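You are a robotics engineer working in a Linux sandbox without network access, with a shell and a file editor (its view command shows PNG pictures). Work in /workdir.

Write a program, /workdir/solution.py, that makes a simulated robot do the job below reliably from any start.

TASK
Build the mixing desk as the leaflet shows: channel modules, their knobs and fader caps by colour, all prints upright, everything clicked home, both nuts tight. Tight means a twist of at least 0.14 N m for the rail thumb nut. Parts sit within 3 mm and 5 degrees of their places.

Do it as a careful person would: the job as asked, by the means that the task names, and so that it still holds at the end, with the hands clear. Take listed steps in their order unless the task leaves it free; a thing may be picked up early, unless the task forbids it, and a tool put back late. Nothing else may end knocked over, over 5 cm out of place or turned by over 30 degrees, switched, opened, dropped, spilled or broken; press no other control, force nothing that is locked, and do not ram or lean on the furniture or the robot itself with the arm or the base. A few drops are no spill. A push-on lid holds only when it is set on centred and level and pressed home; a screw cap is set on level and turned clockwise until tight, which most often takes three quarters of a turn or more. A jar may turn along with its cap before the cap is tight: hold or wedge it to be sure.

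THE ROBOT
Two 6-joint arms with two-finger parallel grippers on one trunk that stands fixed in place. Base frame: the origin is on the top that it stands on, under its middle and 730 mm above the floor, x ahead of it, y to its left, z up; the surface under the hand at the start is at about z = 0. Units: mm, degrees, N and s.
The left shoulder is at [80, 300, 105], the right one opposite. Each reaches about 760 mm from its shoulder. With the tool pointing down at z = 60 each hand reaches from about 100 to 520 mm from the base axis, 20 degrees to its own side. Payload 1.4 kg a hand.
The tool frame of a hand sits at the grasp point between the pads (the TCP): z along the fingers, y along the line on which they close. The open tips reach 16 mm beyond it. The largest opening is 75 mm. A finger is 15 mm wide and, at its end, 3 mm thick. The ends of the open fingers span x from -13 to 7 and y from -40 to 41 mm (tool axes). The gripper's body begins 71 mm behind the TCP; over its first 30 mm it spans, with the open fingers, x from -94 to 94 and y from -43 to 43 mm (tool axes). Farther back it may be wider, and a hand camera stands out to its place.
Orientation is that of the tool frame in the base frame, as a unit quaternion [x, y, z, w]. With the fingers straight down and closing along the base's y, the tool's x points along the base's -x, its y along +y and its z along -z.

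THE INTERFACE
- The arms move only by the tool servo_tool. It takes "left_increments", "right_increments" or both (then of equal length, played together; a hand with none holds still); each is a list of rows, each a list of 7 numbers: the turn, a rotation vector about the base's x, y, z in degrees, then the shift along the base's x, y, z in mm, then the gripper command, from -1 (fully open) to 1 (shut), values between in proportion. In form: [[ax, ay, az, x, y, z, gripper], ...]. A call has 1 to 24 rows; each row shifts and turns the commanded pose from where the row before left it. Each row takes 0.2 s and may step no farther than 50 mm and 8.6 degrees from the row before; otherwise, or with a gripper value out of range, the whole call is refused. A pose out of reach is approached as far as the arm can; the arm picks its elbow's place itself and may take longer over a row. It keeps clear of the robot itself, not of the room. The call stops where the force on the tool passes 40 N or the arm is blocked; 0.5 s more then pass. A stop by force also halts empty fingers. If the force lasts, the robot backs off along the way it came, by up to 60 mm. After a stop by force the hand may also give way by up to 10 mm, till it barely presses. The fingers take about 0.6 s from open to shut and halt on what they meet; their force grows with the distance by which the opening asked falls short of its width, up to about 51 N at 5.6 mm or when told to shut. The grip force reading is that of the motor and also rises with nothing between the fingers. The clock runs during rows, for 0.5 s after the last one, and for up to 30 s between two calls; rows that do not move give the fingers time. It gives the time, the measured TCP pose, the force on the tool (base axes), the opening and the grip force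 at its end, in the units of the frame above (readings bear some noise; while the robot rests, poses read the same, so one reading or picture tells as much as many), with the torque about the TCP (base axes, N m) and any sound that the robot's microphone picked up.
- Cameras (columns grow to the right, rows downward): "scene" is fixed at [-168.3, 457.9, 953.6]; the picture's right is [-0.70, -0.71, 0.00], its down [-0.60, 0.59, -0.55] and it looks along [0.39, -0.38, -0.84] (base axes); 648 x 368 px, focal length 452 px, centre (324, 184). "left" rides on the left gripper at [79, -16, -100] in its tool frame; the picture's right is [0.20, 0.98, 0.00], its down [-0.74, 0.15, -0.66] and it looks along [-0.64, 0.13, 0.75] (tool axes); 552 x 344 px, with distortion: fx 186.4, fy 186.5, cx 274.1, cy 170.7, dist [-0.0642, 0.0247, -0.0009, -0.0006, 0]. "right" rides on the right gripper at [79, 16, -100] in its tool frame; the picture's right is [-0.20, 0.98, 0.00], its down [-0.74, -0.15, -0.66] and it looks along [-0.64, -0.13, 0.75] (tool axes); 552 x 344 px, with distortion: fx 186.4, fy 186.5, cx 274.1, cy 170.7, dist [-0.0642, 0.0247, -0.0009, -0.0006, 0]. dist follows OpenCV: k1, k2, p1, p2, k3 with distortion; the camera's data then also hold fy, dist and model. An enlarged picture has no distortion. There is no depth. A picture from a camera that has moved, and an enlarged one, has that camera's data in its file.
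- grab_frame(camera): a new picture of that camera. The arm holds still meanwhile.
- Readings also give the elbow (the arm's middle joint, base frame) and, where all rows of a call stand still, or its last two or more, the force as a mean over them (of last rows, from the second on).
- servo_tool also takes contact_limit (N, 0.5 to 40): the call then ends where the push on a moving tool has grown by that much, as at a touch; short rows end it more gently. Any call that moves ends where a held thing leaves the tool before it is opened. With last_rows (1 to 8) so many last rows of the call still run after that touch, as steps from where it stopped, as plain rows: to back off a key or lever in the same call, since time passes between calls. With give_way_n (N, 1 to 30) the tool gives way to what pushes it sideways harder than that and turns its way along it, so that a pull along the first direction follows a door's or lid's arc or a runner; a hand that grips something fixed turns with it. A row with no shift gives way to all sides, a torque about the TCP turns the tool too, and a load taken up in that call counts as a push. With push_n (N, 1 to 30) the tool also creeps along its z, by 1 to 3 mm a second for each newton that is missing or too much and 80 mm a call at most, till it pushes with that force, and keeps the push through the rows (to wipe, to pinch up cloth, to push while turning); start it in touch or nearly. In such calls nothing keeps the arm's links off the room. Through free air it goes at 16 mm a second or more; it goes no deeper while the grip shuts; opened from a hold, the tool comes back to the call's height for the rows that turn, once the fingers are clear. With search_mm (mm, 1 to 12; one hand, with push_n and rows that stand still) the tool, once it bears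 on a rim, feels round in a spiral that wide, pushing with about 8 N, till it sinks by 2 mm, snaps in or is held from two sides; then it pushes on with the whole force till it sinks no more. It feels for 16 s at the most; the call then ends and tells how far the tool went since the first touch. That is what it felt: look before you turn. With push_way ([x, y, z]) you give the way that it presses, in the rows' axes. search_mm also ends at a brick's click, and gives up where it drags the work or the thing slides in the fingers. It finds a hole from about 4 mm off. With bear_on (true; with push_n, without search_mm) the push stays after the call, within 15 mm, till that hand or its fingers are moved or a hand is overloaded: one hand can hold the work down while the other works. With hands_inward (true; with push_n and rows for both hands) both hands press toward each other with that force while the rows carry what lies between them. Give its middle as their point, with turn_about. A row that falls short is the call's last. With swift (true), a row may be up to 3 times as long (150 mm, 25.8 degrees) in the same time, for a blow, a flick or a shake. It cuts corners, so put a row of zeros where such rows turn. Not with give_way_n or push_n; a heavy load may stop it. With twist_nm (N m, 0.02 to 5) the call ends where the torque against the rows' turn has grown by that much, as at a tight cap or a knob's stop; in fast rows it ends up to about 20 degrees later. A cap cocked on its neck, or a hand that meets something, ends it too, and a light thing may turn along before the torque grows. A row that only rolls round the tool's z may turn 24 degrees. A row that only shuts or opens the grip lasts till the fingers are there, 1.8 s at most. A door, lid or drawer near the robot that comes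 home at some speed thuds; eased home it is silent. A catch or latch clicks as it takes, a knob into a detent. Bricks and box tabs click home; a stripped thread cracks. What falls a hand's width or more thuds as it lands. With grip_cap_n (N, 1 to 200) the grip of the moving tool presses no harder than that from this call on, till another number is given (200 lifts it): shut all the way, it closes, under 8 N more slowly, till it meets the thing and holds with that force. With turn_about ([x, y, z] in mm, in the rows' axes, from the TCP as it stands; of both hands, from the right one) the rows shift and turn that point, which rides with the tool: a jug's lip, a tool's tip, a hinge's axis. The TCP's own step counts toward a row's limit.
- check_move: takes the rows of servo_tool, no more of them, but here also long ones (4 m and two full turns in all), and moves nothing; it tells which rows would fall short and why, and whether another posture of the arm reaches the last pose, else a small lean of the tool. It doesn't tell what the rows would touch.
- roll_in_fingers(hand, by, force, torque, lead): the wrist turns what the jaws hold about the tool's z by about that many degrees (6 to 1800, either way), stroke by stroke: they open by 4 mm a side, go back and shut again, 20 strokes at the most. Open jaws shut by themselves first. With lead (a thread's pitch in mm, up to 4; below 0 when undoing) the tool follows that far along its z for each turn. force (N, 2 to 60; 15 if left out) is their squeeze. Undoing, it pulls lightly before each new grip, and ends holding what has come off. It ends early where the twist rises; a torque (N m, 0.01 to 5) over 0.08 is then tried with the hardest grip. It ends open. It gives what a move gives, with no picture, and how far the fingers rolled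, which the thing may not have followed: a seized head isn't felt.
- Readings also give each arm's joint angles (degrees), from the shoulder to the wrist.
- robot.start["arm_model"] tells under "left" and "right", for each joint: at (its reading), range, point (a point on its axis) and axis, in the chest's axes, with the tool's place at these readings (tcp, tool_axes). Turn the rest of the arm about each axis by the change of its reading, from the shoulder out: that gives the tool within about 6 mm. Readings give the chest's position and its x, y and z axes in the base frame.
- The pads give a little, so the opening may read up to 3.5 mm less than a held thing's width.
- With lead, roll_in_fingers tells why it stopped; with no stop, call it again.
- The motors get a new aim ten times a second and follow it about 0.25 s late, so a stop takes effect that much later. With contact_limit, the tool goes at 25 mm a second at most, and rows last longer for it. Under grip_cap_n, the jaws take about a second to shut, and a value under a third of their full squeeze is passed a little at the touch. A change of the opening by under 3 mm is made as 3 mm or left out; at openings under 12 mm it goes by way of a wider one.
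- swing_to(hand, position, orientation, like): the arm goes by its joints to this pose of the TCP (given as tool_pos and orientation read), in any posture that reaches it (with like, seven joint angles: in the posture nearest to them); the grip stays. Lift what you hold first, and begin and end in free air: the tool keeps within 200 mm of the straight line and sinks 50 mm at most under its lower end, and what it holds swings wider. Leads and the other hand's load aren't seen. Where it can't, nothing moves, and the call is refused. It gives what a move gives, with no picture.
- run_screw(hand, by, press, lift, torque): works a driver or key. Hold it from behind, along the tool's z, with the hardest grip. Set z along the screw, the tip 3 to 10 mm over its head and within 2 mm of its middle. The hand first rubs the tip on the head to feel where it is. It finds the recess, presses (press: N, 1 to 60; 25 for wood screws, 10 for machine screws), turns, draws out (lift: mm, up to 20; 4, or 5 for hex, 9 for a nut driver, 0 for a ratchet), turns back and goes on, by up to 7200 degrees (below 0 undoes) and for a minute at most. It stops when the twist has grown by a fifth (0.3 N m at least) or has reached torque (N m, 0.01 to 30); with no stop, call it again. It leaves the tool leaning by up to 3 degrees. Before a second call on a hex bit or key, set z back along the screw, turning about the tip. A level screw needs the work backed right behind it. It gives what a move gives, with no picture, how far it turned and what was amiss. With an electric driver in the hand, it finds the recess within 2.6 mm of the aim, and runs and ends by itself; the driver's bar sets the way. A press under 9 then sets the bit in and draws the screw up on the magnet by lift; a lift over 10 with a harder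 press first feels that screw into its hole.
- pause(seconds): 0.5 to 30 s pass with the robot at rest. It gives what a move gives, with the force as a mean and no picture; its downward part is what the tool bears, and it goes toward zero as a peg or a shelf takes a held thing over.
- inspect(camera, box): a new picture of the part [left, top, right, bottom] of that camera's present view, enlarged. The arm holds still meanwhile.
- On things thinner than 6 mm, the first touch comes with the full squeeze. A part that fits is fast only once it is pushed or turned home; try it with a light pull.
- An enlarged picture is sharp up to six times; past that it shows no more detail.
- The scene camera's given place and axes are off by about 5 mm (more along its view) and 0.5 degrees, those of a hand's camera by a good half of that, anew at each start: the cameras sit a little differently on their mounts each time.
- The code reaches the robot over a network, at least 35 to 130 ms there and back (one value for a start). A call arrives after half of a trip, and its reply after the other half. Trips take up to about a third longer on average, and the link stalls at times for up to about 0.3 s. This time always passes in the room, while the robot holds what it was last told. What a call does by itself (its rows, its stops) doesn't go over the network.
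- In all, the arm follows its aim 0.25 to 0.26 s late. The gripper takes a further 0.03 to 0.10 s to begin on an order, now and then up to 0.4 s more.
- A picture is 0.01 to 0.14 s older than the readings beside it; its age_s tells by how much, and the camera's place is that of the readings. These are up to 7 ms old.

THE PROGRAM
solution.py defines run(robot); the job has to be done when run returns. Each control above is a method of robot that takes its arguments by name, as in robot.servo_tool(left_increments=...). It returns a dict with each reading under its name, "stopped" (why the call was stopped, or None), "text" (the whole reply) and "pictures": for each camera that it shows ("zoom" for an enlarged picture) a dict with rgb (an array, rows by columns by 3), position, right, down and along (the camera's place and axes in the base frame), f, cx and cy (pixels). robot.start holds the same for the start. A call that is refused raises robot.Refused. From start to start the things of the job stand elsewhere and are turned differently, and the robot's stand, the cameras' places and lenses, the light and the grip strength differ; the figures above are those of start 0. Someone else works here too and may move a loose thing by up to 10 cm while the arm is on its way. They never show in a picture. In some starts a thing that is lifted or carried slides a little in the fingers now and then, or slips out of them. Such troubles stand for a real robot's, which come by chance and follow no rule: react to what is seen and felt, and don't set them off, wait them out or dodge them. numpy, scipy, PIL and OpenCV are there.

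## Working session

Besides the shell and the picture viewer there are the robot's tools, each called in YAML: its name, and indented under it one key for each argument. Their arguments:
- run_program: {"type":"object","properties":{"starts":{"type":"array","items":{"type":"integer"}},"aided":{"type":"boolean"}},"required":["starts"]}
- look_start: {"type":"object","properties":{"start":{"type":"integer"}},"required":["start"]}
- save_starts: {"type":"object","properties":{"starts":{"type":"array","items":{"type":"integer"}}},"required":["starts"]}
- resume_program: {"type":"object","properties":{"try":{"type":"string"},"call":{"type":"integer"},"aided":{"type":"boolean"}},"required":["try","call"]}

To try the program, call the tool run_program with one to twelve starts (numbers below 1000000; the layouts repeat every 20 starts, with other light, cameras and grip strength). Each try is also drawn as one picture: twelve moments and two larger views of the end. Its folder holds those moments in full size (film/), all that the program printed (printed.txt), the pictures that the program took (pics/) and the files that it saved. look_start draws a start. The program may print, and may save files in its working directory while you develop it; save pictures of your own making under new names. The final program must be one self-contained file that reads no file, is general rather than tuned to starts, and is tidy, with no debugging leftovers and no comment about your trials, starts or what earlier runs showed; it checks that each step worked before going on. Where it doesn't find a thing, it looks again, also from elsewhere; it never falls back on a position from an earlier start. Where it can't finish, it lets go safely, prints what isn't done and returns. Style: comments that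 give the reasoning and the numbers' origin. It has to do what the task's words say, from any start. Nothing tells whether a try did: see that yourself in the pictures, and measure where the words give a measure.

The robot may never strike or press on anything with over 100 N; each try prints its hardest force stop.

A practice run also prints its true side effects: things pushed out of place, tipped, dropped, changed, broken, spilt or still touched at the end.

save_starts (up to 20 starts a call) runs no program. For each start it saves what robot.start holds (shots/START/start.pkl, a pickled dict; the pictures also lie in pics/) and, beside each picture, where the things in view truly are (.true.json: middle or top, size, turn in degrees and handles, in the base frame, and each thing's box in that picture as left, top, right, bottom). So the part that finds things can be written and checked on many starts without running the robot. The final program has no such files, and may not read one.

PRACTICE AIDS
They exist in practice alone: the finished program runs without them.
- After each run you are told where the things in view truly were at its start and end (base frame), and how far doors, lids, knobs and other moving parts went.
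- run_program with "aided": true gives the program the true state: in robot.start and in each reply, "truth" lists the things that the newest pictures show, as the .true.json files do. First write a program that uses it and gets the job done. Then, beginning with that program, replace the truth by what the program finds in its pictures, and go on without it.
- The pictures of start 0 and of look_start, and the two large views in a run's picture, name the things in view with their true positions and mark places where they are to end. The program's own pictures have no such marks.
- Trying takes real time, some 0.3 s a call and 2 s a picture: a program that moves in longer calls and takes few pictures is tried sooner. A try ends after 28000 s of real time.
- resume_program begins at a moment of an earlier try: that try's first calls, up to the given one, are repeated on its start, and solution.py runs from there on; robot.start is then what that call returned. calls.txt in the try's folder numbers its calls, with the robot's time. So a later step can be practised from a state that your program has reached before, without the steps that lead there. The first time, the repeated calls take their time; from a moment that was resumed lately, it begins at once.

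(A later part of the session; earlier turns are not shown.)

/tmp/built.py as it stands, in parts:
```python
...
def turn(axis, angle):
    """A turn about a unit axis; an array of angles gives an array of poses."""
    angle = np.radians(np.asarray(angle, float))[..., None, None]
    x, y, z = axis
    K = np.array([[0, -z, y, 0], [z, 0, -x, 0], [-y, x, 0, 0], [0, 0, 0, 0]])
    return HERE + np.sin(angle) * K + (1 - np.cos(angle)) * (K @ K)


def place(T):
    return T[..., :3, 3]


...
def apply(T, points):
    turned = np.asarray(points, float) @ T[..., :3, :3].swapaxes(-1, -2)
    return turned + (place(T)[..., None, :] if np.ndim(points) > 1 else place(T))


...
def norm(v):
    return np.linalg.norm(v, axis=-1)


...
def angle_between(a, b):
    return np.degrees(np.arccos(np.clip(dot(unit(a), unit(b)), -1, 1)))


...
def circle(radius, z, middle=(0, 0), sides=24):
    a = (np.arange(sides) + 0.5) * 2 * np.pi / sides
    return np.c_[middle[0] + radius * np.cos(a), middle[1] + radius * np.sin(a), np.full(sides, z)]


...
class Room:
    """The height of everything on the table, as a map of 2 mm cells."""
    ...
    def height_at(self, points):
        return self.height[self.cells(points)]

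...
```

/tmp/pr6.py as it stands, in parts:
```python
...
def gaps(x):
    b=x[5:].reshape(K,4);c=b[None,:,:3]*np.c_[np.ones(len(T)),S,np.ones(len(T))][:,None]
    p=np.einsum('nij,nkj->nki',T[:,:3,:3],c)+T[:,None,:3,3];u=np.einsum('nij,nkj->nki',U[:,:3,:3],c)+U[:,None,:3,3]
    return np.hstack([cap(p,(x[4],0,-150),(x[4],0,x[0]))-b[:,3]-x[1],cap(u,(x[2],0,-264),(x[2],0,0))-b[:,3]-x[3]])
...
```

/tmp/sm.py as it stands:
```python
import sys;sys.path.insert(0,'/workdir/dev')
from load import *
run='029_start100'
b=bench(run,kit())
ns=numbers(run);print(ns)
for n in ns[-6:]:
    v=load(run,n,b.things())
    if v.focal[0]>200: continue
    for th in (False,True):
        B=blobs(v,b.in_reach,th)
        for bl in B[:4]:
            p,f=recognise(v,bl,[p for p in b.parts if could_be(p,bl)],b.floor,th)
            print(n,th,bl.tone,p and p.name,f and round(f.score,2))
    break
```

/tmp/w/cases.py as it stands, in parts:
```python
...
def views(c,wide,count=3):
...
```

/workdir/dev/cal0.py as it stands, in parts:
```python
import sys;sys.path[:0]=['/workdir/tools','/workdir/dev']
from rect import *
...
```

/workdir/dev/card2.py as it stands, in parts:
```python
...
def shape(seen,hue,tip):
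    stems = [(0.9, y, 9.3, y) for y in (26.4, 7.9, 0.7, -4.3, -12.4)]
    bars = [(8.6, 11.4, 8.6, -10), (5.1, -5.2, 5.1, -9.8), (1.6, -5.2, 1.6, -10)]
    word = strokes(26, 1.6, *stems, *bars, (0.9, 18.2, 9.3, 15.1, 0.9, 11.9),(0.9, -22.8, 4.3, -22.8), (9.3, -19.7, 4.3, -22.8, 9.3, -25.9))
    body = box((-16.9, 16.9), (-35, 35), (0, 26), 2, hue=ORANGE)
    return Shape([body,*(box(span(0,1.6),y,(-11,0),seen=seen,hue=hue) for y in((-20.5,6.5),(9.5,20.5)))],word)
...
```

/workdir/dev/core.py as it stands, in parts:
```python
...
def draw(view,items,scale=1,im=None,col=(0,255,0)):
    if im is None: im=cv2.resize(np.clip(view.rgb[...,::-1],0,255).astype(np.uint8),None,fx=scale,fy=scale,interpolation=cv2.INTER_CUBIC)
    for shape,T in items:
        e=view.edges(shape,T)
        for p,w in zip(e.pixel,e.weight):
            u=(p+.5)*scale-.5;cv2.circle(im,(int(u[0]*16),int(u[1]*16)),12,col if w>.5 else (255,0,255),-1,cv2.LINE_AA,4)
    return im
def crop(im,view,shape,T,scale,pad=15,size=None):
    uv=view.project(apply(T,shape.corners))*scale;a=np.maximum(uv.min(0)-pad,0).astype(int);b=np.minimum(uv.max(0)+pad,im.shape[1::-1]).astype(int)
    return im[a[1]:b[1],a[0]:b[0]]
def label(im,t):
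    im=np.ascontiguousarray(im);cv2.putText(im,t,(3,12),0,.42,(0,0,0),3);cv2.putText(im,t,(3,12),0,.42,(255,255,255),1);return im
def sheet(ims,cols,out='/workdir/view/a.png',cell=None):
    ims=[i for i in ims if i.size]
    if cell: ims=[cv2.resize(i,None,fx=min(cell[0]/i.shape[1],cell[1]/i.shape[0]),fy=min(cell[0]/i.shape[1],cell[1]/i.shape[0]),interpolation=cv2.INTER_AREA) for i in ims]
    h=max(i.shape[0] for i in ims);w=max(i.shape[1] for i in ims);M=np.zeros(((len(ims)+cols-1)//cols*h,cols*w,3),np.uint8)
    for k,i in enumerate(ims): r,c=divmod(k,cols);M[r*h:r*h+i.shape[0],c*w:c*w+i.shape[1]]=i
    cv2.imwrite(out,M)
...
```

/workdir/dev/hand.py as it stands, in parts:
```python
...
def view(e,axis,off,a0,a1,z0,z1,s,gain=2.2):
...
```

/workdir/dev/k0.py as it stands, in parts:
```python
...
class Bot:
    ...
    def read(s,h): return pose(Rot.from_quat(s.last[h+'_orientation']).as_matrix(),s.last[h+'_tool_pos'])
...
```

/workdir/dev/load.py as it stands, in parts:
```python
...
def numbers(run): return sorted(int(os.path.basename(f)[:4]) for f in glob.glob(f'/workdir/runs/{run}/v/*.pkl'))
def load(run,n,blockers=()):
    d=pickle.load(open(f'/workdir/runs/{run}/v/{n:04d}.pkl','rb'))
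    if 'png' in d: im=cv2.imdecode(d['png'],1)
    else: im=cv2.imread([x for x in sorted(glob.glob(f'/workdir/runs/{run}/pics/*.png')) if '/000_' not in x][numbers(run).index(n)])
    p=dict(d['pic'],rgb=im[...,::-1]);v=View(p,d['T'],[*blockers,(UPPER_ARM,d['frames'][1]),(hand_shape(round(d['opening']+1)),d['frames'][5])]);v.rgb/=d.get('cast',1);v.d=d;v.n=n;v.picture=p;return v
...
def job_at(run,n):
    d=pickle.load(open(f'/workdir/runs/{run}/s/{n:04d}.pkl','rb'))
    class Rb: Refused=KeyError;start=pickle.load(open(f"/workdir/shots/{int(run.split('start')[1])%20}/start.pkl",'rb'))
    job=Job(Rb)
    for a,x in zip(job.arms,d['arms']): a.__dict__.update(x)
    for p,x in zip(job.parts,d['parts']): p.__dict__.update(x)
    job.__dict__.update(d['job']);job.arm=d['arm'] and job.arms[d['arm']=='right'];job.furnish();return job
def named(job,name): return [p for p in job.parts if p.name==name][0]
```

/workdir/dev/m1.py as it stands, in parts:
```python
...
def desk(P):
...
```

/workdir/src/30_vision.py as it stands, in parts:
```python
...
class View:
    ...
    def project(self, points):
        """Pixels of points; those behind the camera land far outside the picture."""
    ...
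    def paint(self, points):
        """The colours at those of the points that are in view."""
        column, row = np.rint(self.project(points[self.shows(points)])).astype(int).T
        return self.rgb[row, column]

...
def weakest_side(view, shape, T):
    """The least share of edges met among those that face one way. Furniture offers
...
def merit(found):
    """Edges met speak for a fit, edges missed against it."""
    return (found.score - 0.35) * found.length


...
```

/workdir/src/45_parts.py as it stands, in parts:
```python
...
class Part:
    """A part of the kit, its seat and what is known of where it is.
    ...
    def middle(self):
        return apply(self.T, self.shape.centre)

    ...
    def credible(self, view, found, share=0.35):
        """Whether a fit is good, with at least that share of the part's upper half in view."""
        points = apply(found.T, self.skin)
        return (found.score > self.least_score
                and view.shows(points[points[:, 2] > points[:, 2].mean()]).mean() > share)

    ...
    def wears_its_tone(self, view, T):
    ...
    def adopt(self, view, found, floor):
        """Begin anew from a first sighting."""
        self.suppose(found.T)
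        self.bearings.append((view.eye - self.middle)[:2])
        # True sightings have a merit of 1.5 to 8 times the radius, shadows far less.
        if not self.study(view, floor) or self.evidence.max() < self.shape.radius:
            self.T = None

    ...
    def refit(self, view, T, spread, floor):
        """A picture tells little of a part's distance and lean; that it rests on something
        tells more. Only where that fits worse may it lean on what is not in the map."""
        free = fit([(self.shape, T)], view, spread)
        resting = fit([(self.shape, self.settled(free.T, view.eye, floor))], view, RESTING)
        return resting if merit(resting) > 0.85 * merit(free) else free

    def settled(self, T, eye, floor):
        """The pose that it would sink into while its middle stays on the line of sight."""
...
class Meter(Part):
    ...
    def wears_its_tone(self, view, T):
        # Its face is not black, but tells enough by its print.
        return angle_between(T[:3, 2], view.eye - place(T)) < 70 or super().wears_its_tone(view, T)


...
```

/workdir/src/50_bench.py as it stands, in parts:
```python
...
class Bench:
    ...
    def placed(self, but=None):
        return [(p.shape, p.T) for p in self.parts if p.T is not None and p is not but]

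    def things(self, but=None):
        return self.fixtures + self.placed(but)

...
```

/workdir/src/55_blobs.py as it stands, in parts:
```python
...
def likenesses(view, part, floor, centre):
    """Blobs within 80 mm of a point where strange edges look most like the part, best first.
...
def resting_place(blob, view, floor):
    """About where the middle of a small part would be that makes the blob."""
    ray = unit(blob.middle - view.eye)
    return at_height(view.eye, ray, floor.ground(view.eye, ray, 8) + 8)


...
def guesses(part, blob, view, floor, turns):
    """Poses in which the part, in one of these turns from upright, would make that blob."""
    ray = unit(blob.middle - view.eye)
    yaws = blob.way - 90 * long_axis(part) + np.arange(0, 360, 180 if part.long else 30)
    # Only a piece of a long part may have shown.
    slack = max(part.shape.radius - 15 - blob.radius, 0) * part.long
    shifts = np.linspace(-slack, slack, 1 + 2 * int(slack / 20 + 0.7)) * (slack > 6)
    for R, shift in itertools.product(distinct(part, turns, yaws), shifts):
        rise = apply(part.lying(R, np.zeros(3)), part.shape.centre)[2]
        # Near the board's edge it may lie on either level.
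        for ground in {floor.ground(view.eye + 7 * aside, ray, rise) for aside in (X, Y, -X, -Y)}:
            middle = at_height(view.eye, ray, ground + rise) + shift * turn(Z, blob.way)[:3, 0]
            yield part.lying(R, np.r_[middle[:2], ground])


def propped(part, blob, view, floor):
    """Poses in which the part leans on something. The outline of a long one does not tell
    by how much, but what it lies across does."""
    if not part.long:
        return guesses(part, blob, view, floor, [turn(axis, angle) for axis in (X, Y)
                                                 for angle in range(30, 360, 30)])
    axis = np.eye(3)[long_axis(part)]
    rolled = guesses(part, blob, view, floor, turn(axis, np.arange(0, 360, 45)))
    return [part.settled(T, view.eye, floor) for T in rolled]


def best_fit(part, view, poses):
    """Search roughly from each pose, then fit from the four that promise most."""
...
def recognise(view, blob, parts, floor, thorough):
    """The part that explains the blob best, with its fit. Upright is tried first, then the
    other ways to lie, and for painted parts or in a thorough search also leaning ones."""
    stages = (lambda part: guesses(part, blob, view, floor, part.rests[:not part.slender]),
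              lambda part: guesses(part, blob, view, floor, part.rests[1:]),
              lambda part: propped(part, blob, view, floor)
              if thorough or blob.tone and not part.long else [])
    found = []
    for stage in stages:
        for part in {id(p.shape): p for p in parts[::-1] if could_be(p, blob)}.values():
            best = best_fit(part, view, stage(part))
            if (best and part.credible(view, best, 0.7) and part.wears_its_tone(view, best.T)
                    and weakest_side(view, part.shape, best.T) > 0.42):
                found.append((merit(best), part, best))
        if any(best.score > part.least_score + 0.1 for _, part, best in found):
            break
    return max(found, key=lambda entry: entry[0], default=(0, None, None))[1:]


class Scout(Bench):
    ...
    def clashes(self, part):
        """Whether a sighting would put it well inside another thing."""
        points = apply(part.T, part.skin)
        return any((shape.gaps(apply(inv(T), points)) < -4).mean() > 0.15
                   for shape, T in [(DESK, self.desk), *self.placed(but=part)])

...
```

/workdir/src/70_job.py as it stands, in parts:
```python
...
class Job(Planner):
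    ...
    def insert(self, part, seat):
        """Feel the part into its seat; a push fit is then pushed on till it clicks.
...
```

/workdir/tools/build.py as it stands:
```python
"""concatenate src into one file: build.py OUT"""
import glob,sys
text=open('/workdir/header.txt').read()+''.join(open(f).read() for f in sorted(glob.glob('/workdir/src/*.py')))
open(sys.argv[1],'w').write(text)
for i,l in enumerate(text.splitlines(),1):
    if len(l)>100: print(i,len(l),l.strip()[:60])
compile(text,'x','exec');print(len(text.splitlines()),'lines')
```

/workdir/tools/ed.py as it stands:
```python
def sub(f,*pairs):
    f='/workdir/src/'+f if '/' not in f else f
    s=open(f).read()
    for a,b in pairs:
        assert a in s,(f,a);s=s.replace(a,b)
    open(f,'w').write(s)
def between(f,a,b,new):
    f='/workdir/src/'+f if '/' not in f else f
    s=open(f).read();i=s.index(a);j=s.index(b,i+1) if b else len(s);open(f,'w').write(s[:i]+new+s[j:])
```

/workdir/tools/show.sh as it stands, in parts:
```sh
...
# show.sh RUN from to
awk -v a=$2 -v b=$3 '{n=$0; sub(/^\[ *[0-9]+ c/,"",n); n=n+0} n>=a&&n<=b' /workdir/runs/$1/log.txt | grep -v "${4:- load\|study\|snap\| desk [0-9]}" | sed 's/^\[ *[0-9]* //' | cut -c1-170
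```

```bash
cd /workdir; python tools/dropstat.py 039 | cut -c1-170; echo; for d in runs/039_*; do echo == $d; grep -E "DROP|COMB|DRAG|BUG|HAUL|HOME (phones|master|aerial|meter|.* nut|.* knob|.*cap)|SKIP|TIME" $d/log.txt | cut -c1-110 | sed 's/^\[ *[0-9]* //' | tr '\n' ';' | sed 's/  */ /g' | cut -c1-1500; echo; done
```

```text
160 left nut 309 329 PRIN [((4, 85, 24), 38), ((55, -282, -30), 0)]
161 red fader cap 250 39 choo [((-66, 87, 8), 0)]
.161 master knob 409 46 choo []
161 phones knob 495 49 choo [((9, -125, 9), 0)]
161 aerial 581 70 PRIN [((127, 127, -6), 130)]
162 phones knob 305 45 choo []
162 master knob 414 217 PRIN []
163 aerial 242 44 choo []
163 yellow fader cap 330 43 choo [((12, 112, 8), 0)]
163 master knob 407 37 choo []
163 phones knob 482 37 choo []
163 yellow knob 556 38 choo [((-25, -10, 9), 0)]
164 left nut 286 323 PRIN [((-2, 88, 22), 128), ((60, -262, -30), 0)]
164 right nut 669 36 choo [((-2, 88, 22), 128), ((22, 13, 32), 148)]
...165 phones knob 697 41 choo []
166 phones knob 199 65 choo []
166 master knob 298 45 choo []
.....167 yellow fader cap 291 75 choo [((-82, 70, 33), 90)]
167 master knob 444 83 choo []
...173 red knob 241 270 choo [((3, 109, 37), 39)]
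173 master knob 546 89 choo []
174 phones knob 255 81 choo []
174 master knob 386 224 PRIN []

== runs/039_start160
c309] DROP left nut 13 13 [30.7 83.1 72.7];c339] COMB left nut [39.3 94. 58.5];c386] COMBED left nut False;c638] PRINT SKIP left nut;c646] PRINT TIME CAP;

== runs/039_start161
c140] HAUL green knob [-139.7 -149.6 -29.6] tilt 0.5 right lean 10 [-7.6 34.5 0. ];c166] DRAGGED green knob [-10.2 31.3 -0.1] 0.4;c166] HAUL battery [-167.4 -343.1 -15.4] tilt 1.1 right lean 3 [ -7.7 -25.8 0. ];c204] DRAGGED battery [-21.5 -25.1 -16.3] 91.2;c250] DROP red fader cap 23 26 [-71.1 82.4 76.9];c282] COMB red fader cap [-63.9 109.5 48.2];c289] COMBED red fader cap True;c313] HOME red fader cap click;c325] DROP red knob 26 27 [ -4.6 111.2 82.9];c353] COMB red knob [ -3.3 110.7 49.3];c360] COMBED red knob True;c397] HOME red knob click;c409] DROP master knob 29 31 [ -65.8 -123.6 49.6];c447] COMB master knob [ -62.3 -106. 34. ];c455] COMBED master knob True;c483] HOME master knob click;c495] DROP phones knob 34 36 [ 7.1 -125.6 56.7];c537] COMB phones knob [ 4.9 -107.8 33.8];c544] COMBED phones knob True;c570] HOME phones knob click;c581] DROP aerial 20 20 [ 77.5 117.4 62.7];c605] COMB aerial [ 84.9 119. 57.5];c651] COMBED aerial False;c651] PRINT TIME CAP;

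== runs/039_start162
c208] HAUL green fader cap [-191.2 238.3 -40. ] tilt 0.5 left lean 4 [-25. -2.6 -0. ];c230] DRAGGED green fader cap [-41.1 75.2 1.5] 1.9;c230] HAUL left nut [ 24.3 -200.2 -28.7] tilt 0.3 right lean 8 [16.7 19.4 -0. ];c264] DRAGGED left nut [ 5.3 16.8 1.9] 90.3;c305] DROP phones knob 4 5 [ 2.2 -106.1 71.7];c343] COMB phones knob [ 0.3 -105.1 28.8];c350] COMBED phones knob True;c402] HOME phones knob click;c414] DROP master knob 32 32 [ -60.4 -107.3 45.3];c461] COMB master knob [ -60.2 -107.9 32.4];c514] COMBED master knob False;c631] PRINT TIME CAP;

== runs/039_start163
c242] DROP aerial 18 19 [ 77. 115.8 85.5];c278] COMB aerial [-150.1 -535.7 -24.4];c286] COMBED aerial True;c318] HOME aerial click;c330] DROP yellow fader cap 11 14 [-46.2 122.5 91.7];c356] COMB yellow fader cap [-63.5 57.4 52.7];c373] COMBED yellow fader cap True;c394] HOME yellow fader cap click;c407] DROP master knob 8 8 [ -60.3 -107.4 44.9];c437] COMB master knob [ -69.3 -109.4 36. ];c444] COMBED master knob True;c468] HOME master knob click;c482] DROP phones knob 32 32 [ 4.2 -108.1 44.9];c511] COMB phones knob [ 2.4 -107.8 32.2];c519] COMBED phones knob True;c545] HOME phones knob click;c556] DROP yellow knob 18 18 [-1.3 59.3 64.6];c587] COMB yellow knob [-1.7 60.8 52. ];c594] COMBED yellow knob True;c621] HOME yellow knob click;

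== runs/039_start164
c286] DROP left nut 12 13 [28.4 81.2 94.6];c309] COMB left nut [33. 87.1 56.2];c357] COMBED left nut False;c609] PRINT SKIP left nut;c653] COMB right nut [ 57. -261.7 -28.1];c660] COMBED right nut True;c669] DROP right nut 11 11 [ 30.3 -15.9 71.3];c695] COMB right nut [ 38. -12.9 63.1];c702] COMBED right nut True;c736] PRINT TIME CAP;

== runs/039_start165
c372] HAUL green knob [-182.2 -137. -39.8] tilt 0.6 left lean 7 [-24.2 6.6 -0. ];c396] DRAGGED green knob [-26.2 -1.7 0.3] 0.6;c396] HAUL battery [ 163.5 -310.3 -22.9] tilt 90.0 right lean 13 [ 29.4 -18.6 -0. ];c440] DRAGGED battery [-2.3 1.4 -3.6] 179.4;c478] DROP red fader cap 19 20 [-73.3 118.8 74.1];c555] HOME red fader cap click;c568] DROP red knob 38 39 [ -5.1 112.5 67.6];c595] COMB red knob [ 1.2 114.4 52.5];c602] COMBED red knob True;c630] HOME red knob click;c643] DROP master knob 7 10 [ -43.9 -144.9 58.1];c686] HOME master knob click;c697] DROP phones knob 5 6 [ 3.6 -105.2 73.2];c731] COMB phones knob [ 5.3 -105. 25.7];c738] COMBED phones knob True;c759] PRINT TIME CAP;

== runs/039_start166
c109] HAUL green fader cap [-59.8 263. -30.4] tilt 0.1 left lean 3 [ 1.4 27.5 -0. ];c131] DRAGGED green fader cap [ 7.1 30. 0.5] 0.9;c131] HAUL left nut [ 47.4 -284.9 -28.7] tilt 0.3 right lean 3 [-15.9 20.5 0. ];c156] DRAGGED left nut [-14.1 14.3 1.9] 91.1;c199] DROP phones knob 9 12 [ 10.4 -142.1 95. ];c257] COMB phones knob [ 5.9 -107.5 33.5];c264] COMBED phones knob True;c288] HOME phones knob click;c298] DROP master knob 5 7 [ -47. -132.8 64.2];c336] COMB master knob [ -61.5 -107.1 33.4];c343] COMBED master knob True;c392] HOME master knob click;c402] DROP blue knob 10 10 [ -2. -42.1 64.6];c424] COMB blue knob [ -2.4 -42.5 51.2];c433] COMBED blue knob True;c462] HOME blue knob click;c475] DROP blue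 fader cap 34 34 [-65.6 -42.5 64.2];c501] COMB blue fader cap [-62.5 -44.5 52.9];c508] COMBED blue fader cap True;c530] HOME blue fader cap click;c541] DROP meter 7 7 [ 70. -103.1 45.9];c567] COMB meter [ 72.2 -98.6 34.5];c575] COMBED meter True;c604] HOME meter click;c614] DROP aerial 20 22 [ 74.1 115.2 116.6];c640] COMB aerial [ 85. 119. 59.6];c648] COMBED aerial True;c684] HOME aerial click;

== runs/039_start167
c179] DROP aerial 20 22 [ 78.3 108.5 122.4];c203] COMB aerial [ 84.4 121.1 61.5];c211] COMBED aerial True;c242] COMB aerial [-177.3 542.8 -33.4];c249] COMBED aerial True;c281] HOME aerial click;c291] DROP yellow fader cap 16 16 [-67.5 62.7 61.3];c314] COMB yellow fader cap [-63.8 63.7 50. ];c361] COMBED yellow fader cap False;c416] HOME yellow fader cap click;c444] DROP master knob 27 30 [ -60.5 -128.3 69.3];c486] COMB master knob [ -58.9 -109.1 36.5];c525] COMBED master knob True;c581] HOME master knob click;c590] DROP phones knob 13 15 [ 2.3 -119.8 73. ];c632] HOME phones knob click;c644] DROP yellow knob 25 28 [21.1 5.6 99.3];c671] COMB yellow knob [ 1.5 63.5 52.5];c678] COMBED yellow knob True;c721] HOME yellow knob click;

== runs/039_start173
c102] HAUL green knob [-137.8 -134.6 -29.7] tilt 0.5 right lean 1 [-29.5 3.9 0. ];c126] DRAGGED green knob [ 0.7 -1.4 0.6] 0.6;c126] HAUL battery [ 172.9 -378.4 -34.8] tilt 34.0 right lean 11 [ -6.2 -32.3 0. ];c146] DRAGGED battery [ -1. -31. 2.] 87.3;c183] DROP red fader cap 15 18 [-64.7 154.3 82.2];c229] HOME red fader cap click;c241] DROP red knob 16 16 [ -4.6 108.7 63.4];c276] COMB red knob [ -2.2 113.2 51.8];c323] COMBED red knob False;c534] HOME red knob click;c546] DROP master knob 30 32 [ -53.1 -129.2 54.9];c587] COMB master knob [ -60.9 -107.1 34.8];c635] COMBED master knob True;c675] HOME master knob click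;c675] PRINT TIME CAP;

== runs/039_start174
c117] HAUL green fader cap [-109.9 264.9 -30.4] tilt 0.4 right lean 2 [ -7. -27.8 0. ];c139] DRAGGED green fader cap [ -1. -28.9 0.6] 1.8;c139] HAUL left nut [ 51.1 -176.5 -28.6] tilt 0.2 right lean 6 [-18.9 -25.5 -0. ];c208] COMB left nut [ 51.1 -176.5 -28.6];c215] COMBED left nut True;c215] DRAGGED left nut [-1.1 -7.2 3.2] 48.0;c255] DROP phones knob 6 6 [ 5.2 -105.4 42.1];c282] COMB phones knob [ 5.1 -105.5 27.5];c329] COMBED phones knob False;c375] HOME phones knob click;c386] DROP master knob 6 9 [ -46.5 -154.2 65.4];c414] COMB master knob [ -63.9 -106. 30.6];c466] COMBED master knob False;c610] PRINT TIME CAP;
```

```bash
cd /tmp/w; cat > v2.py <<'E'
from cases import *
ims=[]
for s,a,b in [(160,339,352),(164,309,322),(162,461,474),(174,414,432),(173,276,287),(174,282,293),(161,605,616),(167,314,325)]:
    run=f'039_start{s}'
    for k in [k for k in numbers(run) if a<k<=b][:5]:
        v=load(run,k);ims.append(label(cv2.resize(draw(v,[]),None,fx=.6,fy=.6,interpolation=cv2.INTER_AREA),f'{s} {k}'))
sheet(ims,5)
E
python v2.py
```

```text
(no output)
```

View /workdir/view/a.png

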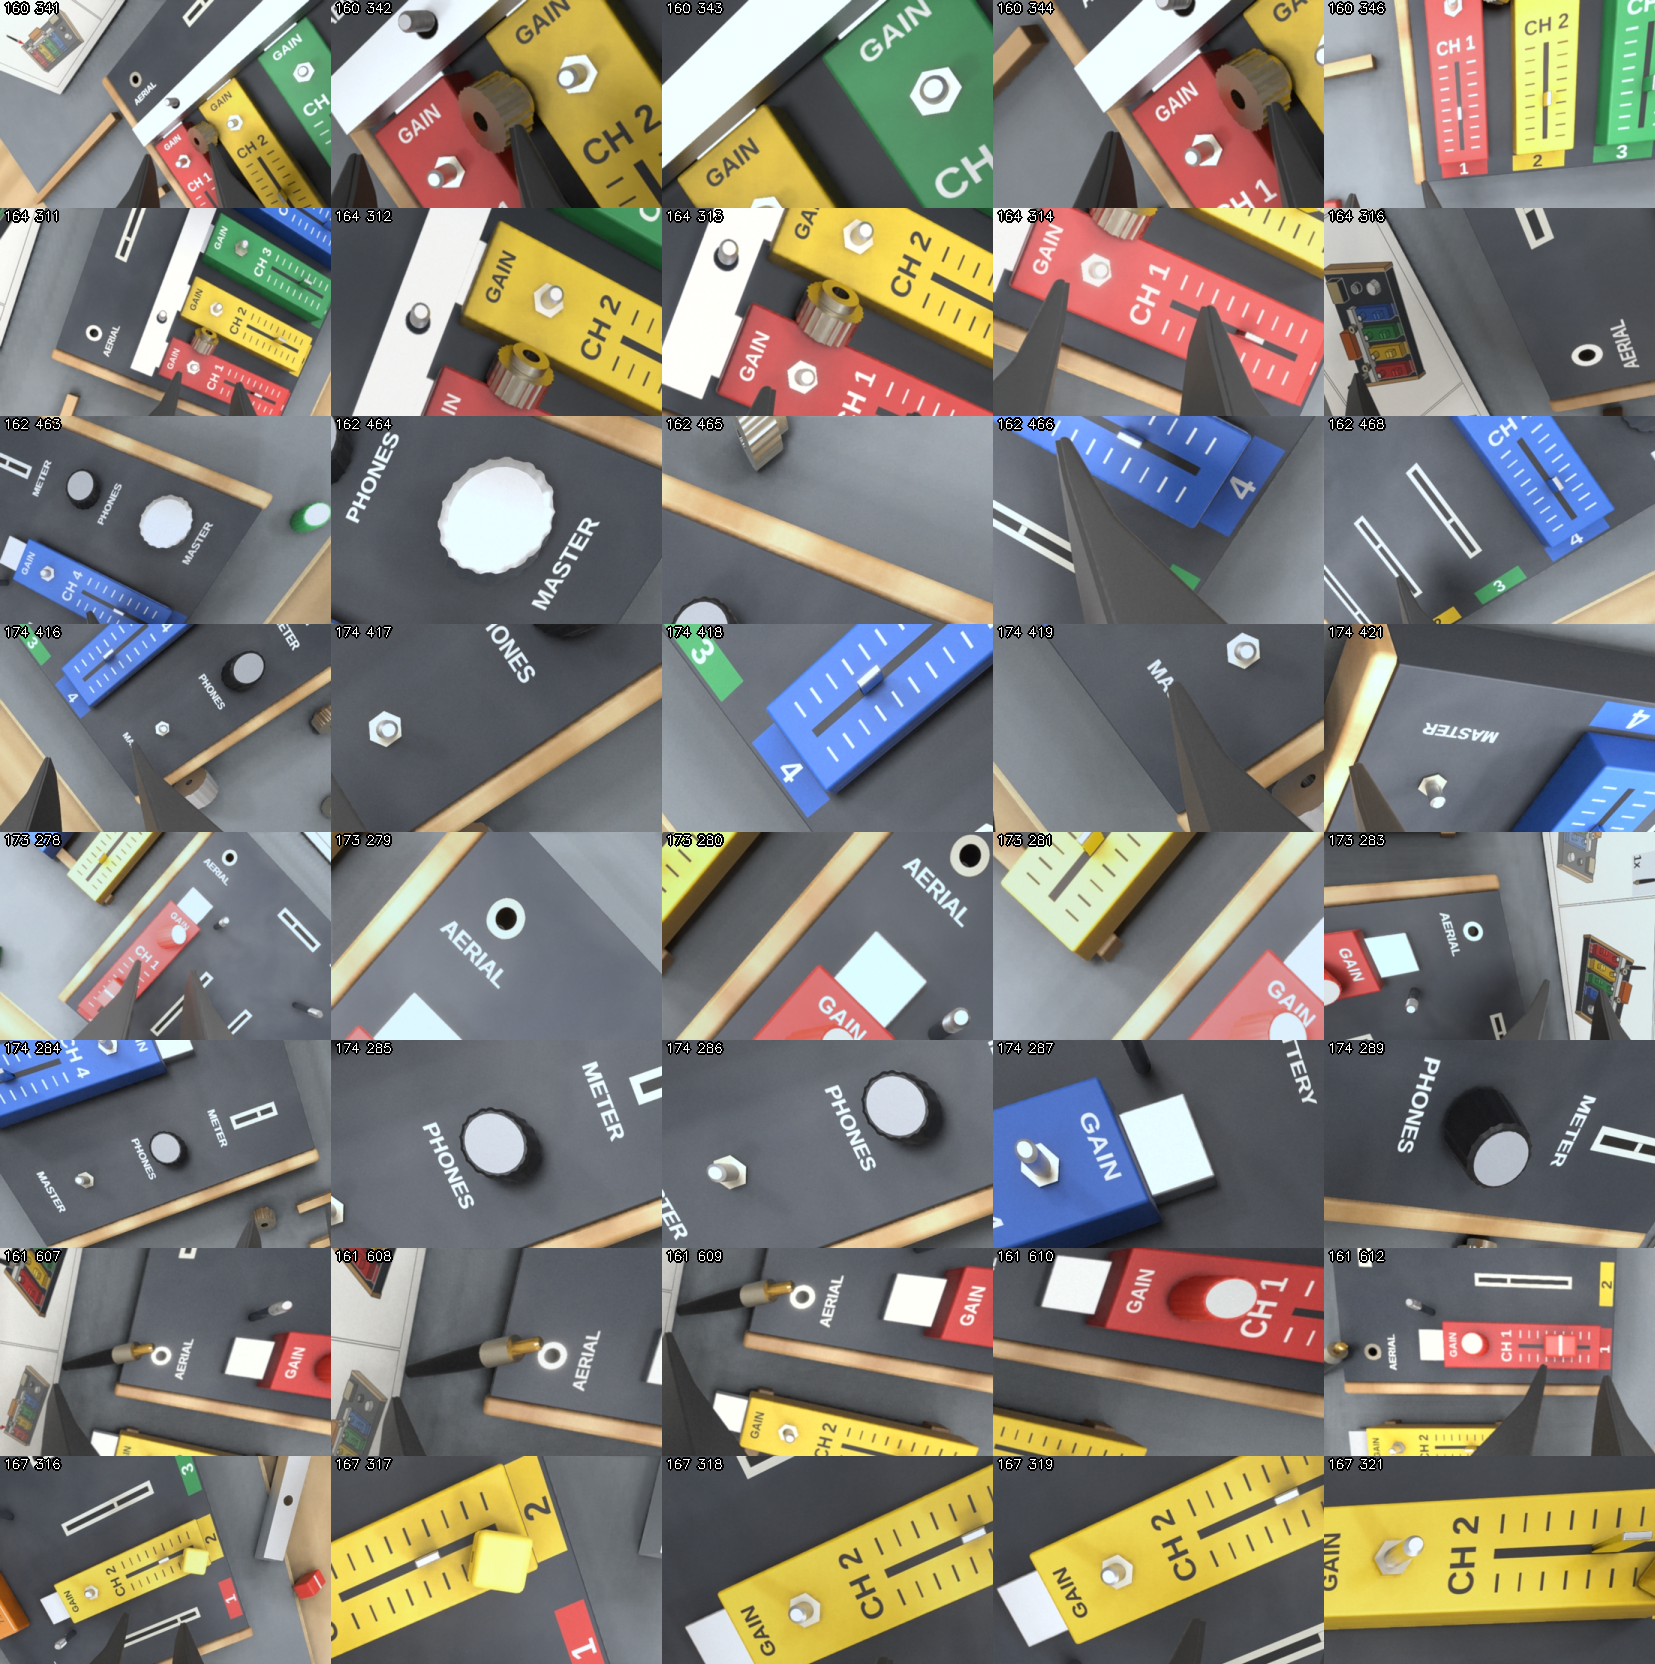

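```bash
cd /tmp/w; cat > d1.py <<'E'
from cases import *
L=[(160,341,342,'left nut'),(164,311,313,'left nut'),(162,463,464,'master knob'),(174,284,285,'phones knob'),(161,607,608,'aerial'),(167,316,317,'yellow fader cap'),(173,278,278,'red knob'),(174,416,416,'master knob')]
def get(s,n0,n,name):
    run=f'039_start{s}';snap=max(x for x in (int(os.path.basename(f)[:4]) for f in glob.glob(f'/workdir/runs/{run}/s/*.pkl')) if x<n0)
    job=job_at(run,snap);p=named(job,name);p.T=None;floor=Room(job.placed(),job.floor)
    v0=load(run,n0,job.things());v=load(run,n,job.things());spot=p.last_seen.copy();spot[2]=job.floor.height_at(spot)
    return job,p,floor,v0,v,likenesses(v0,p,floor,spot)
if __name__=='__main__':
  ims=[]
  for s,n0,n,name in L:
    job,p,floor,v0,v,B=get(s,n0,n,name)
    b=min(B[:3],key=lambda b:norm(v.project(b.middle)-v.size/2)) if n!=n0 else B[0]
    print(s,name,'blob',resting_place(b,v0,floor).round())
    for st,poses in (('up',guesses(p,b,v,floor,p.rests[:1])),('rest',guesses(p,b,v,floor,p.rests[1:])),('prop',propped(p,b,v,floor))):
        f=best_fit(p,v,list(poses))
        if not f: continue
        r=f'   {st} {f.score:.2f} m{merit(f):.0f} at {apply(f.T,p.shape.centre).round()} t{angle_between(f.T[:3,2],Z):.0f} cred {p.credible(v,f,.7)} tone {p.wears_its_tone(v,f.T)} side {weakest_side(v,p.shape,f.T):.2f}'
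        p.adopt(v,f,job.floor);r+=' noadopt' if p.T is None else f' ev {p.evidence.round()} {p.middle.round()} clash {job.clashes(p)}';p.T=None;print(r)
        ims.append(label(crop(draw(v,[(p.shape,f.T)]),v,p.shape,f.T,1,40),f'{s} {st}'))
  sheet(ims,6,cell=(260,220))
E
python d1.py; grep -A6 "c461\] COMB" /workdir/runs/039_start162/log.txt | cut -c1-140;grep -A6 "c282\] COMB" /workdir/runs/039_start174/log.txt | cut -c1-140; grep -A6 "c314\] COMB" /workdir/runs/039_start167/log.txt | cut -c1-140
```

```text
160 left nut blob [ 7. 90.  8.]
   up 0.46 m12 at [ 4. 85. 27.] t16 cred False tone False side 0.36 ev [58.  5.] [ 4. 84. 27.] clash False
   rest 0.44 m9 at [ 2. 81. 30.] t80 cred False tone False side 0.55 noadopt
   prop 0.86 m60 at [ 4. 84. 29.] t38 cred True tone False side 0.90 ev [60. 10.] [ 4. 84. 28.] clash False
164 left nut blob [-5. 88.  8.]
   up 0.43 m6 at [-1. 89.  8.] t14 cred False tone True side 0.45 noadopt
   rest 0.44 m11 at [-1. 90. 26.] t93 cred False tone False side 0.53 noadopt
   prop 0.86 m62 at [-2. 90. 24.] t128 cred True tone False side 0.94 ev [63. 10.] [-2. 90. 22.] clash False
162 master knob blob [ -63. -106.   20.]
   up 0.84 m42 at [ -61. -109.   10.] t11 cred True tone True side 0.67 ev [44. 53.] [ -61. -111.   -3.] clash True
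   rest 0.79 m42 at [ -61. -110.   -3.] t176 cred True tone True side 0.84 ev [39. 40.] [ -63. -104.   22.] clash False
   prop 0.72 m41 at [ -61. -109.   15.] t22 cred True tone True side 0.76 ev [46. 39.] [ -62. -107.   11.] clash False
174 phones knob blob [   5. -108.   20.]
   up 0.69 m57 at [   4. -107.   12.] t4 cred True tone True side 0.83 ev [54. 18.] [   3. -106.    9.] clash False
   rest 0.51 m15 at [   5. -109.    8.] t86 cred False tone True side 0.37 noadopt
   prop 0.72 m63 at [   4. -107.   10.] t3 cred True tone True side 0.77 ev [62. 22.] [   4. -107.   13.] clash False
161 aerial blob [112. 123. -30.]
   up 0.80 m91 at [112. 124.  40.] t2 cred True tone False side 0.71 ev [98.  1.] [112. 124.  42.] clash False
   rest 0.59 m29 at [117. 123. -27.] t88 cred False tone True side 0.71 noadopt
   prop 0.58 m66 at [122. 127.  -1.] t144 cred False tone True side 0.73 ev [109.  33.] [127. 129.  -8.] clash False
167 yellow fader cap blob [-83.  70.  28.]
   up 0.34 m-2 at [-81.  73.  33.] t8 cred False tone True side 0.07 noadopt
   rest 0.61 m24 at [-84.  70.  32.] t89 cred False tone True side 0.69 noadopt
   prop 0.61 m24 at [-84.  70.  32.] t89 cred False tone True side 0.69 noadopt
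173 red knob blob [ 75. 118.   8.]
   up 0.23 m-12 at [ 71. 114.   5.] t7 cred False tone False side 0.10 noadopt
   rest 0.39 m6 at [ 75. 121.   8.] t93 cred False tone False side 0.38 noadopt
   prop 0.36 m1 at [ 76. 117.   7.] t87 cred False tone False side 0.33 noadopt
174 master knob blob [ -37. -126.    8.]
   up 0.22 m-15 at [ -35. -119.   11.] t11 cred False tone True side 0.22 noadopt
   rest 0.50 m13 at [ -38. -124.   18.] t99 cred False tone True side 0.32 noadopt
   prop 0.38 m2 at [ -38. -125.   19.] t75 cred False tone True side 0.33 noadopt
[ 1248 c461] COMB master knob [ -60.2 -107.9   32.4]
[ 1262 c466] study master knob 464 True [ -61.  -111.1   -2.5] tilt 169.6 ev [44. 53.]
[ 1262 c466] clash master knob
[ 1350 c491] study master knob 491 True [ 79.8 123.9  18.3] tilt 80.7 ev [26. 13.]
[ 1369 c496] study master knob 496 False [ 79.8 123.9  18.3] tilt 80.7 ev [26. 13.]
[ 1370 c496] study master knob 489 True [ -8.3 148.7  15.5] tilt 67.4 ev [24.  8.]
[ 1375 c498] study master knob 498 False [ -8.3 148.7  15.5] tilt 67.4 ev [24.  8.]
[  724 c282] COMB phones knob [   5.1 -105.5   27.5]
[  738 c287] study phones knob 285 True [   4.2 -107.    12.5] tilt 4.7 ev [62. 22.]
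[  744 c289] study phones knob 289 False [   4.2 -107.    12.5] tilt 4.7 ev [62. 22.]
[  871 c329] COMBED phones knob False
[  871 c329] SURVEY 1 phones knob [   4.2 -107.    12.5]
[  891 c336] study phones knob 336 True [   3.7 -107.1    9.5] tilt 4.5 ev [56. 30.]
[  892 c336] choose phones knob right cost 0.0 lean 4 w 22.7 hold [ 0.   0.  20.2] 0
[  859 c314] COMB yellow fader cap [-63.8  63.7  50. ]
[  882 c319] study yellow fader cap 319 True [-19.3  68.   38.1] tilt 95.8 ev [27. 29. 27. 29.]
[  888 c321] study yellow fader cap 321 False [-19.3  68.   38.1] tilt 95.8 ev [27. 29. 27. 29.]
[ 1072 c361] COMBED yellow fader cap False
[ 1072 c361] SURVEY 1 yellow fader cap [-19.3  68.   38.1]
[ 1081 c364] study yellow fader cap 364 True [-83.8  71.1  31.3] tilt 89.4 ev [45. 34. 34. 34.]
[ 1090 c366] study yellow fader cap 366 True [-83.   69.   31.5] tilt 90.2 ev [87. 47. 50. 46.]
```

View /workdir/view/a.png

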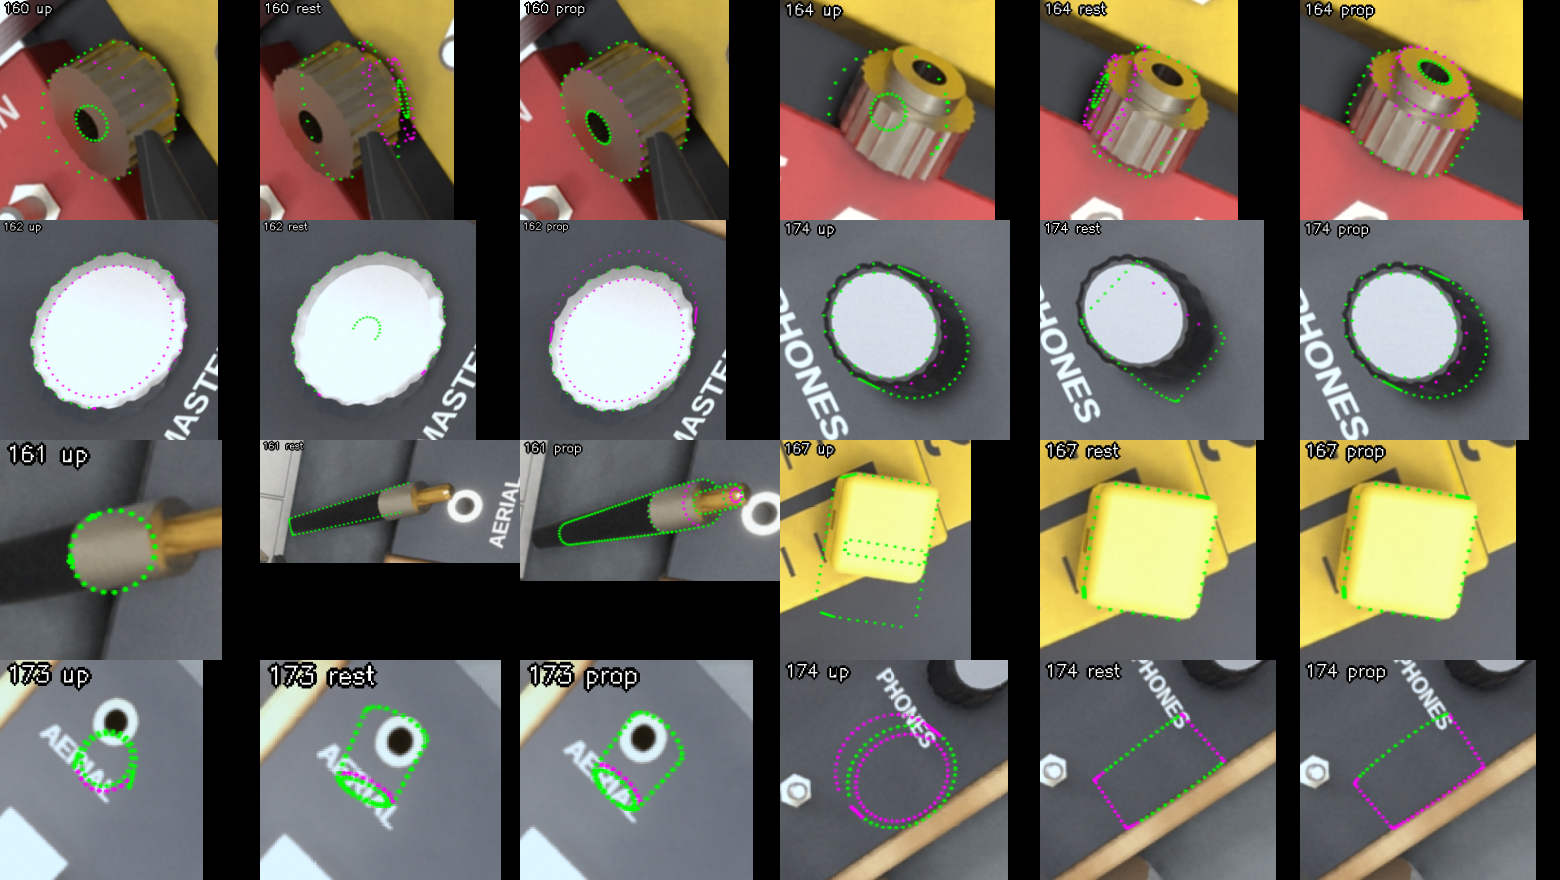

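```bash
cd /workdir; mkdir -p bak_039; cp -r src bak_039/; cat > /tmp/w/e3.py <<'E'
import sys;sys.path.insert(0,'/workdir/tools')
from ed import *
sub('/workdir/src/55_blobs.py',
('''            if (best and part.credible(view, best, 0.7) and part.wears_its_tone(view, best.T)
                    and weakest_side(view, part.shape, best.T) > 0.42):
''','''            # On the desk, bare metal may mirror the modules' paint.
            tinted = best and part.tone == "metal" and best.score > 0.78 and place(best.T)[2] > 0
            if (best and part.credible(view, best, 0.7)
                    and (tinted or part.wears_its_tone(view, best.T))
                    and weakest_side(view, part.shape, best.T) > 0.42):
'''),
('''    if not part.long:
        return guesses(part, blob, view, floor, [turn(axis, angle) for axis in (X, Y)
                                                 for angle in range(30, 360, 30)])
''','''    if not part.long:
        leans = [turn(axis, angle) for axis in (X, Y) for angle in range(30, 360, 30)]
        poses = guesses(part, blob, view, floor, leans)
        return [part.settled(T, view.eye, floor) for T in poses] if part.slender else poses
'''))
sub('/workdir/src/45_parts.py',
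('''        tells more. Only where that fits worse may it lean on what is not in the map."""
''','''        tells more. Only where that fits worse may it lean on what is not in the map, and
        it never lies deep inside what is."""
'''),
('''        return resting if merit(resting) > 0.85 * merit(free) else free
''','''        middle = apply(free.T, self.shape.centre)
        buried = floor.height_at(middle + circle(5, 0, sides=4)).min() > middle[2]
        return resting if buried or merit(resting) > 0.85 * merit(free) else free
'''))
E
python /tmp/w/e3.py; awk 'length>100' src/*.py; cd /tmp/w; cat > d2.py <<'E'
from d1 import *
def rep(job,p,v,b,floor):
    t=time.time();q,f=recognise(v,b,[p],floor,True)
    if not q: return f'none {time.time()-t:.0f}s'
    r=f'{f.score:.2f} m{merit(f):.0f} at {apply(f.T,p.shape.centre).round()} t{angle_between(f.T[:3,2],Z):.0f} {time.time()-t:.0f}s'
    p.adopt(v,f,job.floor);r+=' noadopt' if p.T is None else f' ev {p.evidence.round()} {p.middle.round()} t{angle_between(p.T[:3,2],Z):.0f} clash {job.clashes(p)}';p.T=None;return r
for s,n0,n,name in L[:5]+[(161,607,609,'aerial'),(161,607,607,'aerial')]:
    job,p,floor,v0,v,B=get(s,n0,n,name)
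    b=min(B[:3],key=lambda b:norm(v.project(b.middle)-v.size/2)) if n!=n0 else B[0]
    print(s,name,rep(job,p,v,b,floor))
job,p,mid,W=views(CASES[7],False,5);floor=Room(job.placed(),job.floor)
for v in W:
    for b in likenesses(v,p,floor,mid)[:2]: print(v.n,rep(job,p,v,b,floor))
E
python d2.py
```

```text
160 left nut 0.86 m60 at [ 4. 84. 29.] t38 1s ev [60. 10.] [ 4. 84. 28.] t38 clash False
164 left nut 0.86 m62 at [-2. 90. 24.] t128 1s ev [63. 10.] [-2. 90. 22.] t128 clash False
162 master knob 0.84 m42 at [ -61. -109.   10.] t11 0s ev [44. 19.] [ -61. -109.   11.] t11 clash False
174 phones knob 0.72 m63 at [   4. -107.   10.] t3 1s ev [62. 22.] [   4. -107.   13.] t5 clash False
161 aerial none 2s
161 aerial none 2s
161 aerial none 2s
1676 none 1s
1676 0.76 m107 at [67. 77. 15.] t74 1s ev [109.  47.] [67. 77. 15.] t73 clash False
1624 0.69 m62 at [-22.  82.  25.] t90 1s ev [62. 54.] [-22.  82.  25.] t90 clash False
1624 none 2s
1644 0.71 m89 at [68. 77. 16.] t70 1s ev [88. 50.] [67. 79. 12.] t73 clash False
1644 none 2s
1823 none 2s
1823 none 1s
1690 none 2s
1690 none 1s
```

```bash
cd /workdir; cat > /tmp/w/e4.py <<'E'
import sys;sys.path.insert(0,'/workdir/tools')
from ed import *
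sub('/workdir/src/55_blobs.py',
('''    # Only a piece of a long part may have shown.
    slack = max(part.shape.radius - 15 - blob.radius, 0) * part.long
''','''    # Only a piece of a long part may have shown, and a slender one's ends show poorly.
    slack = max(part.shape.radius - 15 - blob.radius, 0) * part.long + 15 * part.slender
'''))
E
python /tmp/w/e4.py; cd /tmp/w; time python d2.py | tail -13
```

```text
161 aerial 0.85 m141 at [126. 128.  -7.] t131 6s ev [141.  19.] [126. 128.  -6.] t132 clash False
161 aerial none 6s
161 aerial 0.86 m145 at [126. 128. -10.] t130 5s ev [146.  38.] [126. 128.  -9.] t130 clash False
1676 none 3s
1676 0.76 m107 at [67. 77. 15.] t74 3s ev [109.  47.] [67. 77. 15.] t73 clash False
1624 0.63 m74 at [-12.  72.  55.] t117 3s ev [75. 37.] [-14.  71.  59.] t115 clash False
1624 0.69 m88 at [19. 38. 35.] t91 5s ev [81. 70.] [22. 42. 25.] t91 clash False
1644 0.71 m89 at [68. 77. 16.] t70 4s ev [88. 50.] [67. 79. 12.] t73 clash False
1644 none 7s
1823 none 6s
1823 none 2s
1690 none 6s
1690 none 3s
real	1m18.284s
user	1m32.499s
sys	0m0.400s
```

```bash
cd /workdir; cat > /tmp/w/e5.py <<'E'
import sys;sys.path.insert(0,'/workdir/tools')
from ed import *
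sub('/workdir/src/45_parts.py',
('''        middle = apply(free.T, self.shape.centre)
        buried = floor.height_at(middle + circle(5, 0, sides=4)).min() > middle[2]
''','''        buried = DESK.gaps(apply(free.T, self.shape.centre)[None])[0] < 0
'''),
('''it never lies deep inside what is."""''','''it never lies inside the desk."""'''))
E
python /tmp/w/e5.py; cd /tmp/w; sed -i 's/^job,p,mid,W=views.*/sys.exit()/' d2.py; python d2.py; python /tmp/sm.py 2>&1 | tail -3; cd /workdir/dev; (time python dry.py 0) 2>&1 | tail -8 | cut -c1-600; cd ..; python tools/build.py solution.py; python -c "
import ast,sys
src=open('solution.py').read();ast.parse(src);print(len(src.splitlines()),max(map(len,src.splitlines())))"; head -50 solution.py
```

```text
160 left nut 0.86 m60 at [ 4. 84. 29.] t38 1s ev [60. 10.] [ 4. 84. 28.] t38 clash False
164 left nut 0.86 m62 at [-2. 90. 24.] t128 1s ev [63. 10.] [-2. 90. 22.] t128 clash False
162 master knob 0.84 m42 at [ -61. -109.   10.] t11 0s noadopt
174 phones knob 0.72 m63 at [   4. -107.   10.] t3 1s ev [62. 22.] [   4. -107.   13.] t5 clash False
161 aerial 0.85 m141 at [126. 128.  -7.] t131 6s ev [141.  19.] [126. 128.  -6.] t132 clash False
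161 aerial none 7s
161 aerial 0.86 m145 at [126. 128. -10.] t130 5s ev [146.  38.] [126. 128.  -9.] t130 clash False
46 True yellow None None
46 True orange None None
46 True green None None
  green knob: L9.3/28 PUT 24 L0.0/0 S0 
  battery: R13.6/22 PUT 33 L3.0/38 S20 v298
  meter: R0.2/10 S10 v202
  aerial: R6.3/40 S40 v12

real	0m24.410s
user	0m24.317s
sys	0m0.291s
2737 lines
2737 100
"""Builds the mixing desk in the leaflet's order.

The arms' readings are off by millimetres and degrees, and the seats forgive
about one millimetre. So the desk itself serves as a calibration target: all is
placed in its frame (its top is z = 0), and each part is lined up with its seat
by pictures that show both at once, then felt in and pushed till it clicks.

Parts are found by fitting models of them to the edges in the hand cameras'
pictures. One that lies so that no hold leads to its seat is put down on the way
and taken anew. Lengths are in mm, angles in degrees and forces in N.
"""
import contextlib
import copy
import functools
import itertools
from collections import namedtuple

import cv2
import numpy as np
from numpy.linalg import inv
from scipy.ndimage import gaussian_filter1d, maximum_filter1d
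from scipy.optimize import linprog
from scipy.sparse.csgraph import shortest_path
from scipy.spatial.transform import Rotation


class Setback(Exception):
    """A step did not work; the part has to be looked at and tried anew."""


# --------------------------------------------------------------------------
# Poses: 4 x 4 matrices or arrays of them, in mm and degrees
# --------------------------------------------------------------------------

X, Y, Z = np.eye(3)
HERE = np.eye(4)


def at(*place):
    T = np.eye(4)
    T[:3, 3] = np.hstack(place)
    return T


def turn(axis, angle):
    """A turn about a unit axis; an array of angles gives an array of poses."""
    angle = np.radians(np.asarray(angle, float))[..., None, None]
    x, y, z = axis
    K = np.array([[0, -z, y, 0], [z, 0, -x, 0], [-y, x, 0, 0], [0, 0, 0, 0]])
    return HERE + np.sin(angle) * K + (1 - np.cos(angle)) * (K @ K)
```

```bash
cd /tmp/w; cat > d3.py <<'E'
from d1 import *
job,p,floor,v0,v,B=get(162,463,464,'master knob');b=min(B[:3],key=lambda b:norm(v.project(b.middle)-v.size/2))
q,f=recognise(v,b,[p],floor,True)
old=Part.refit
def r(s,view,T,sp,fl):
    free=fit([(s.shape,T)],view,sp);o=old(s,view,T,sp,fl);c=apply(free.T,s.shape.centre)
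    print('free',c,DESK.gaps(c[None]),round(free.score,2),round(merit(free)),'->',apply(o.T,s.shape.centre),round(o.score,2),round(merit(o)),s.credible(view,o));return o
Part.refit=r
p.adopt(v,f,job.floor);print(p.T is not None,p.evidence)
E
python d3.py
```

```text
free [ -61.44 -108.64   11.06] [-1.05] 0.84 44 -> [ -62.33 -106.22   21.11] 0.56 21 False
free [ -61.04 -111.1    -2.51] [-2.51] 0.8 53 -> [ -61.95 -106.43    9.67] 0.53 19 False
False [0. 0.]
```

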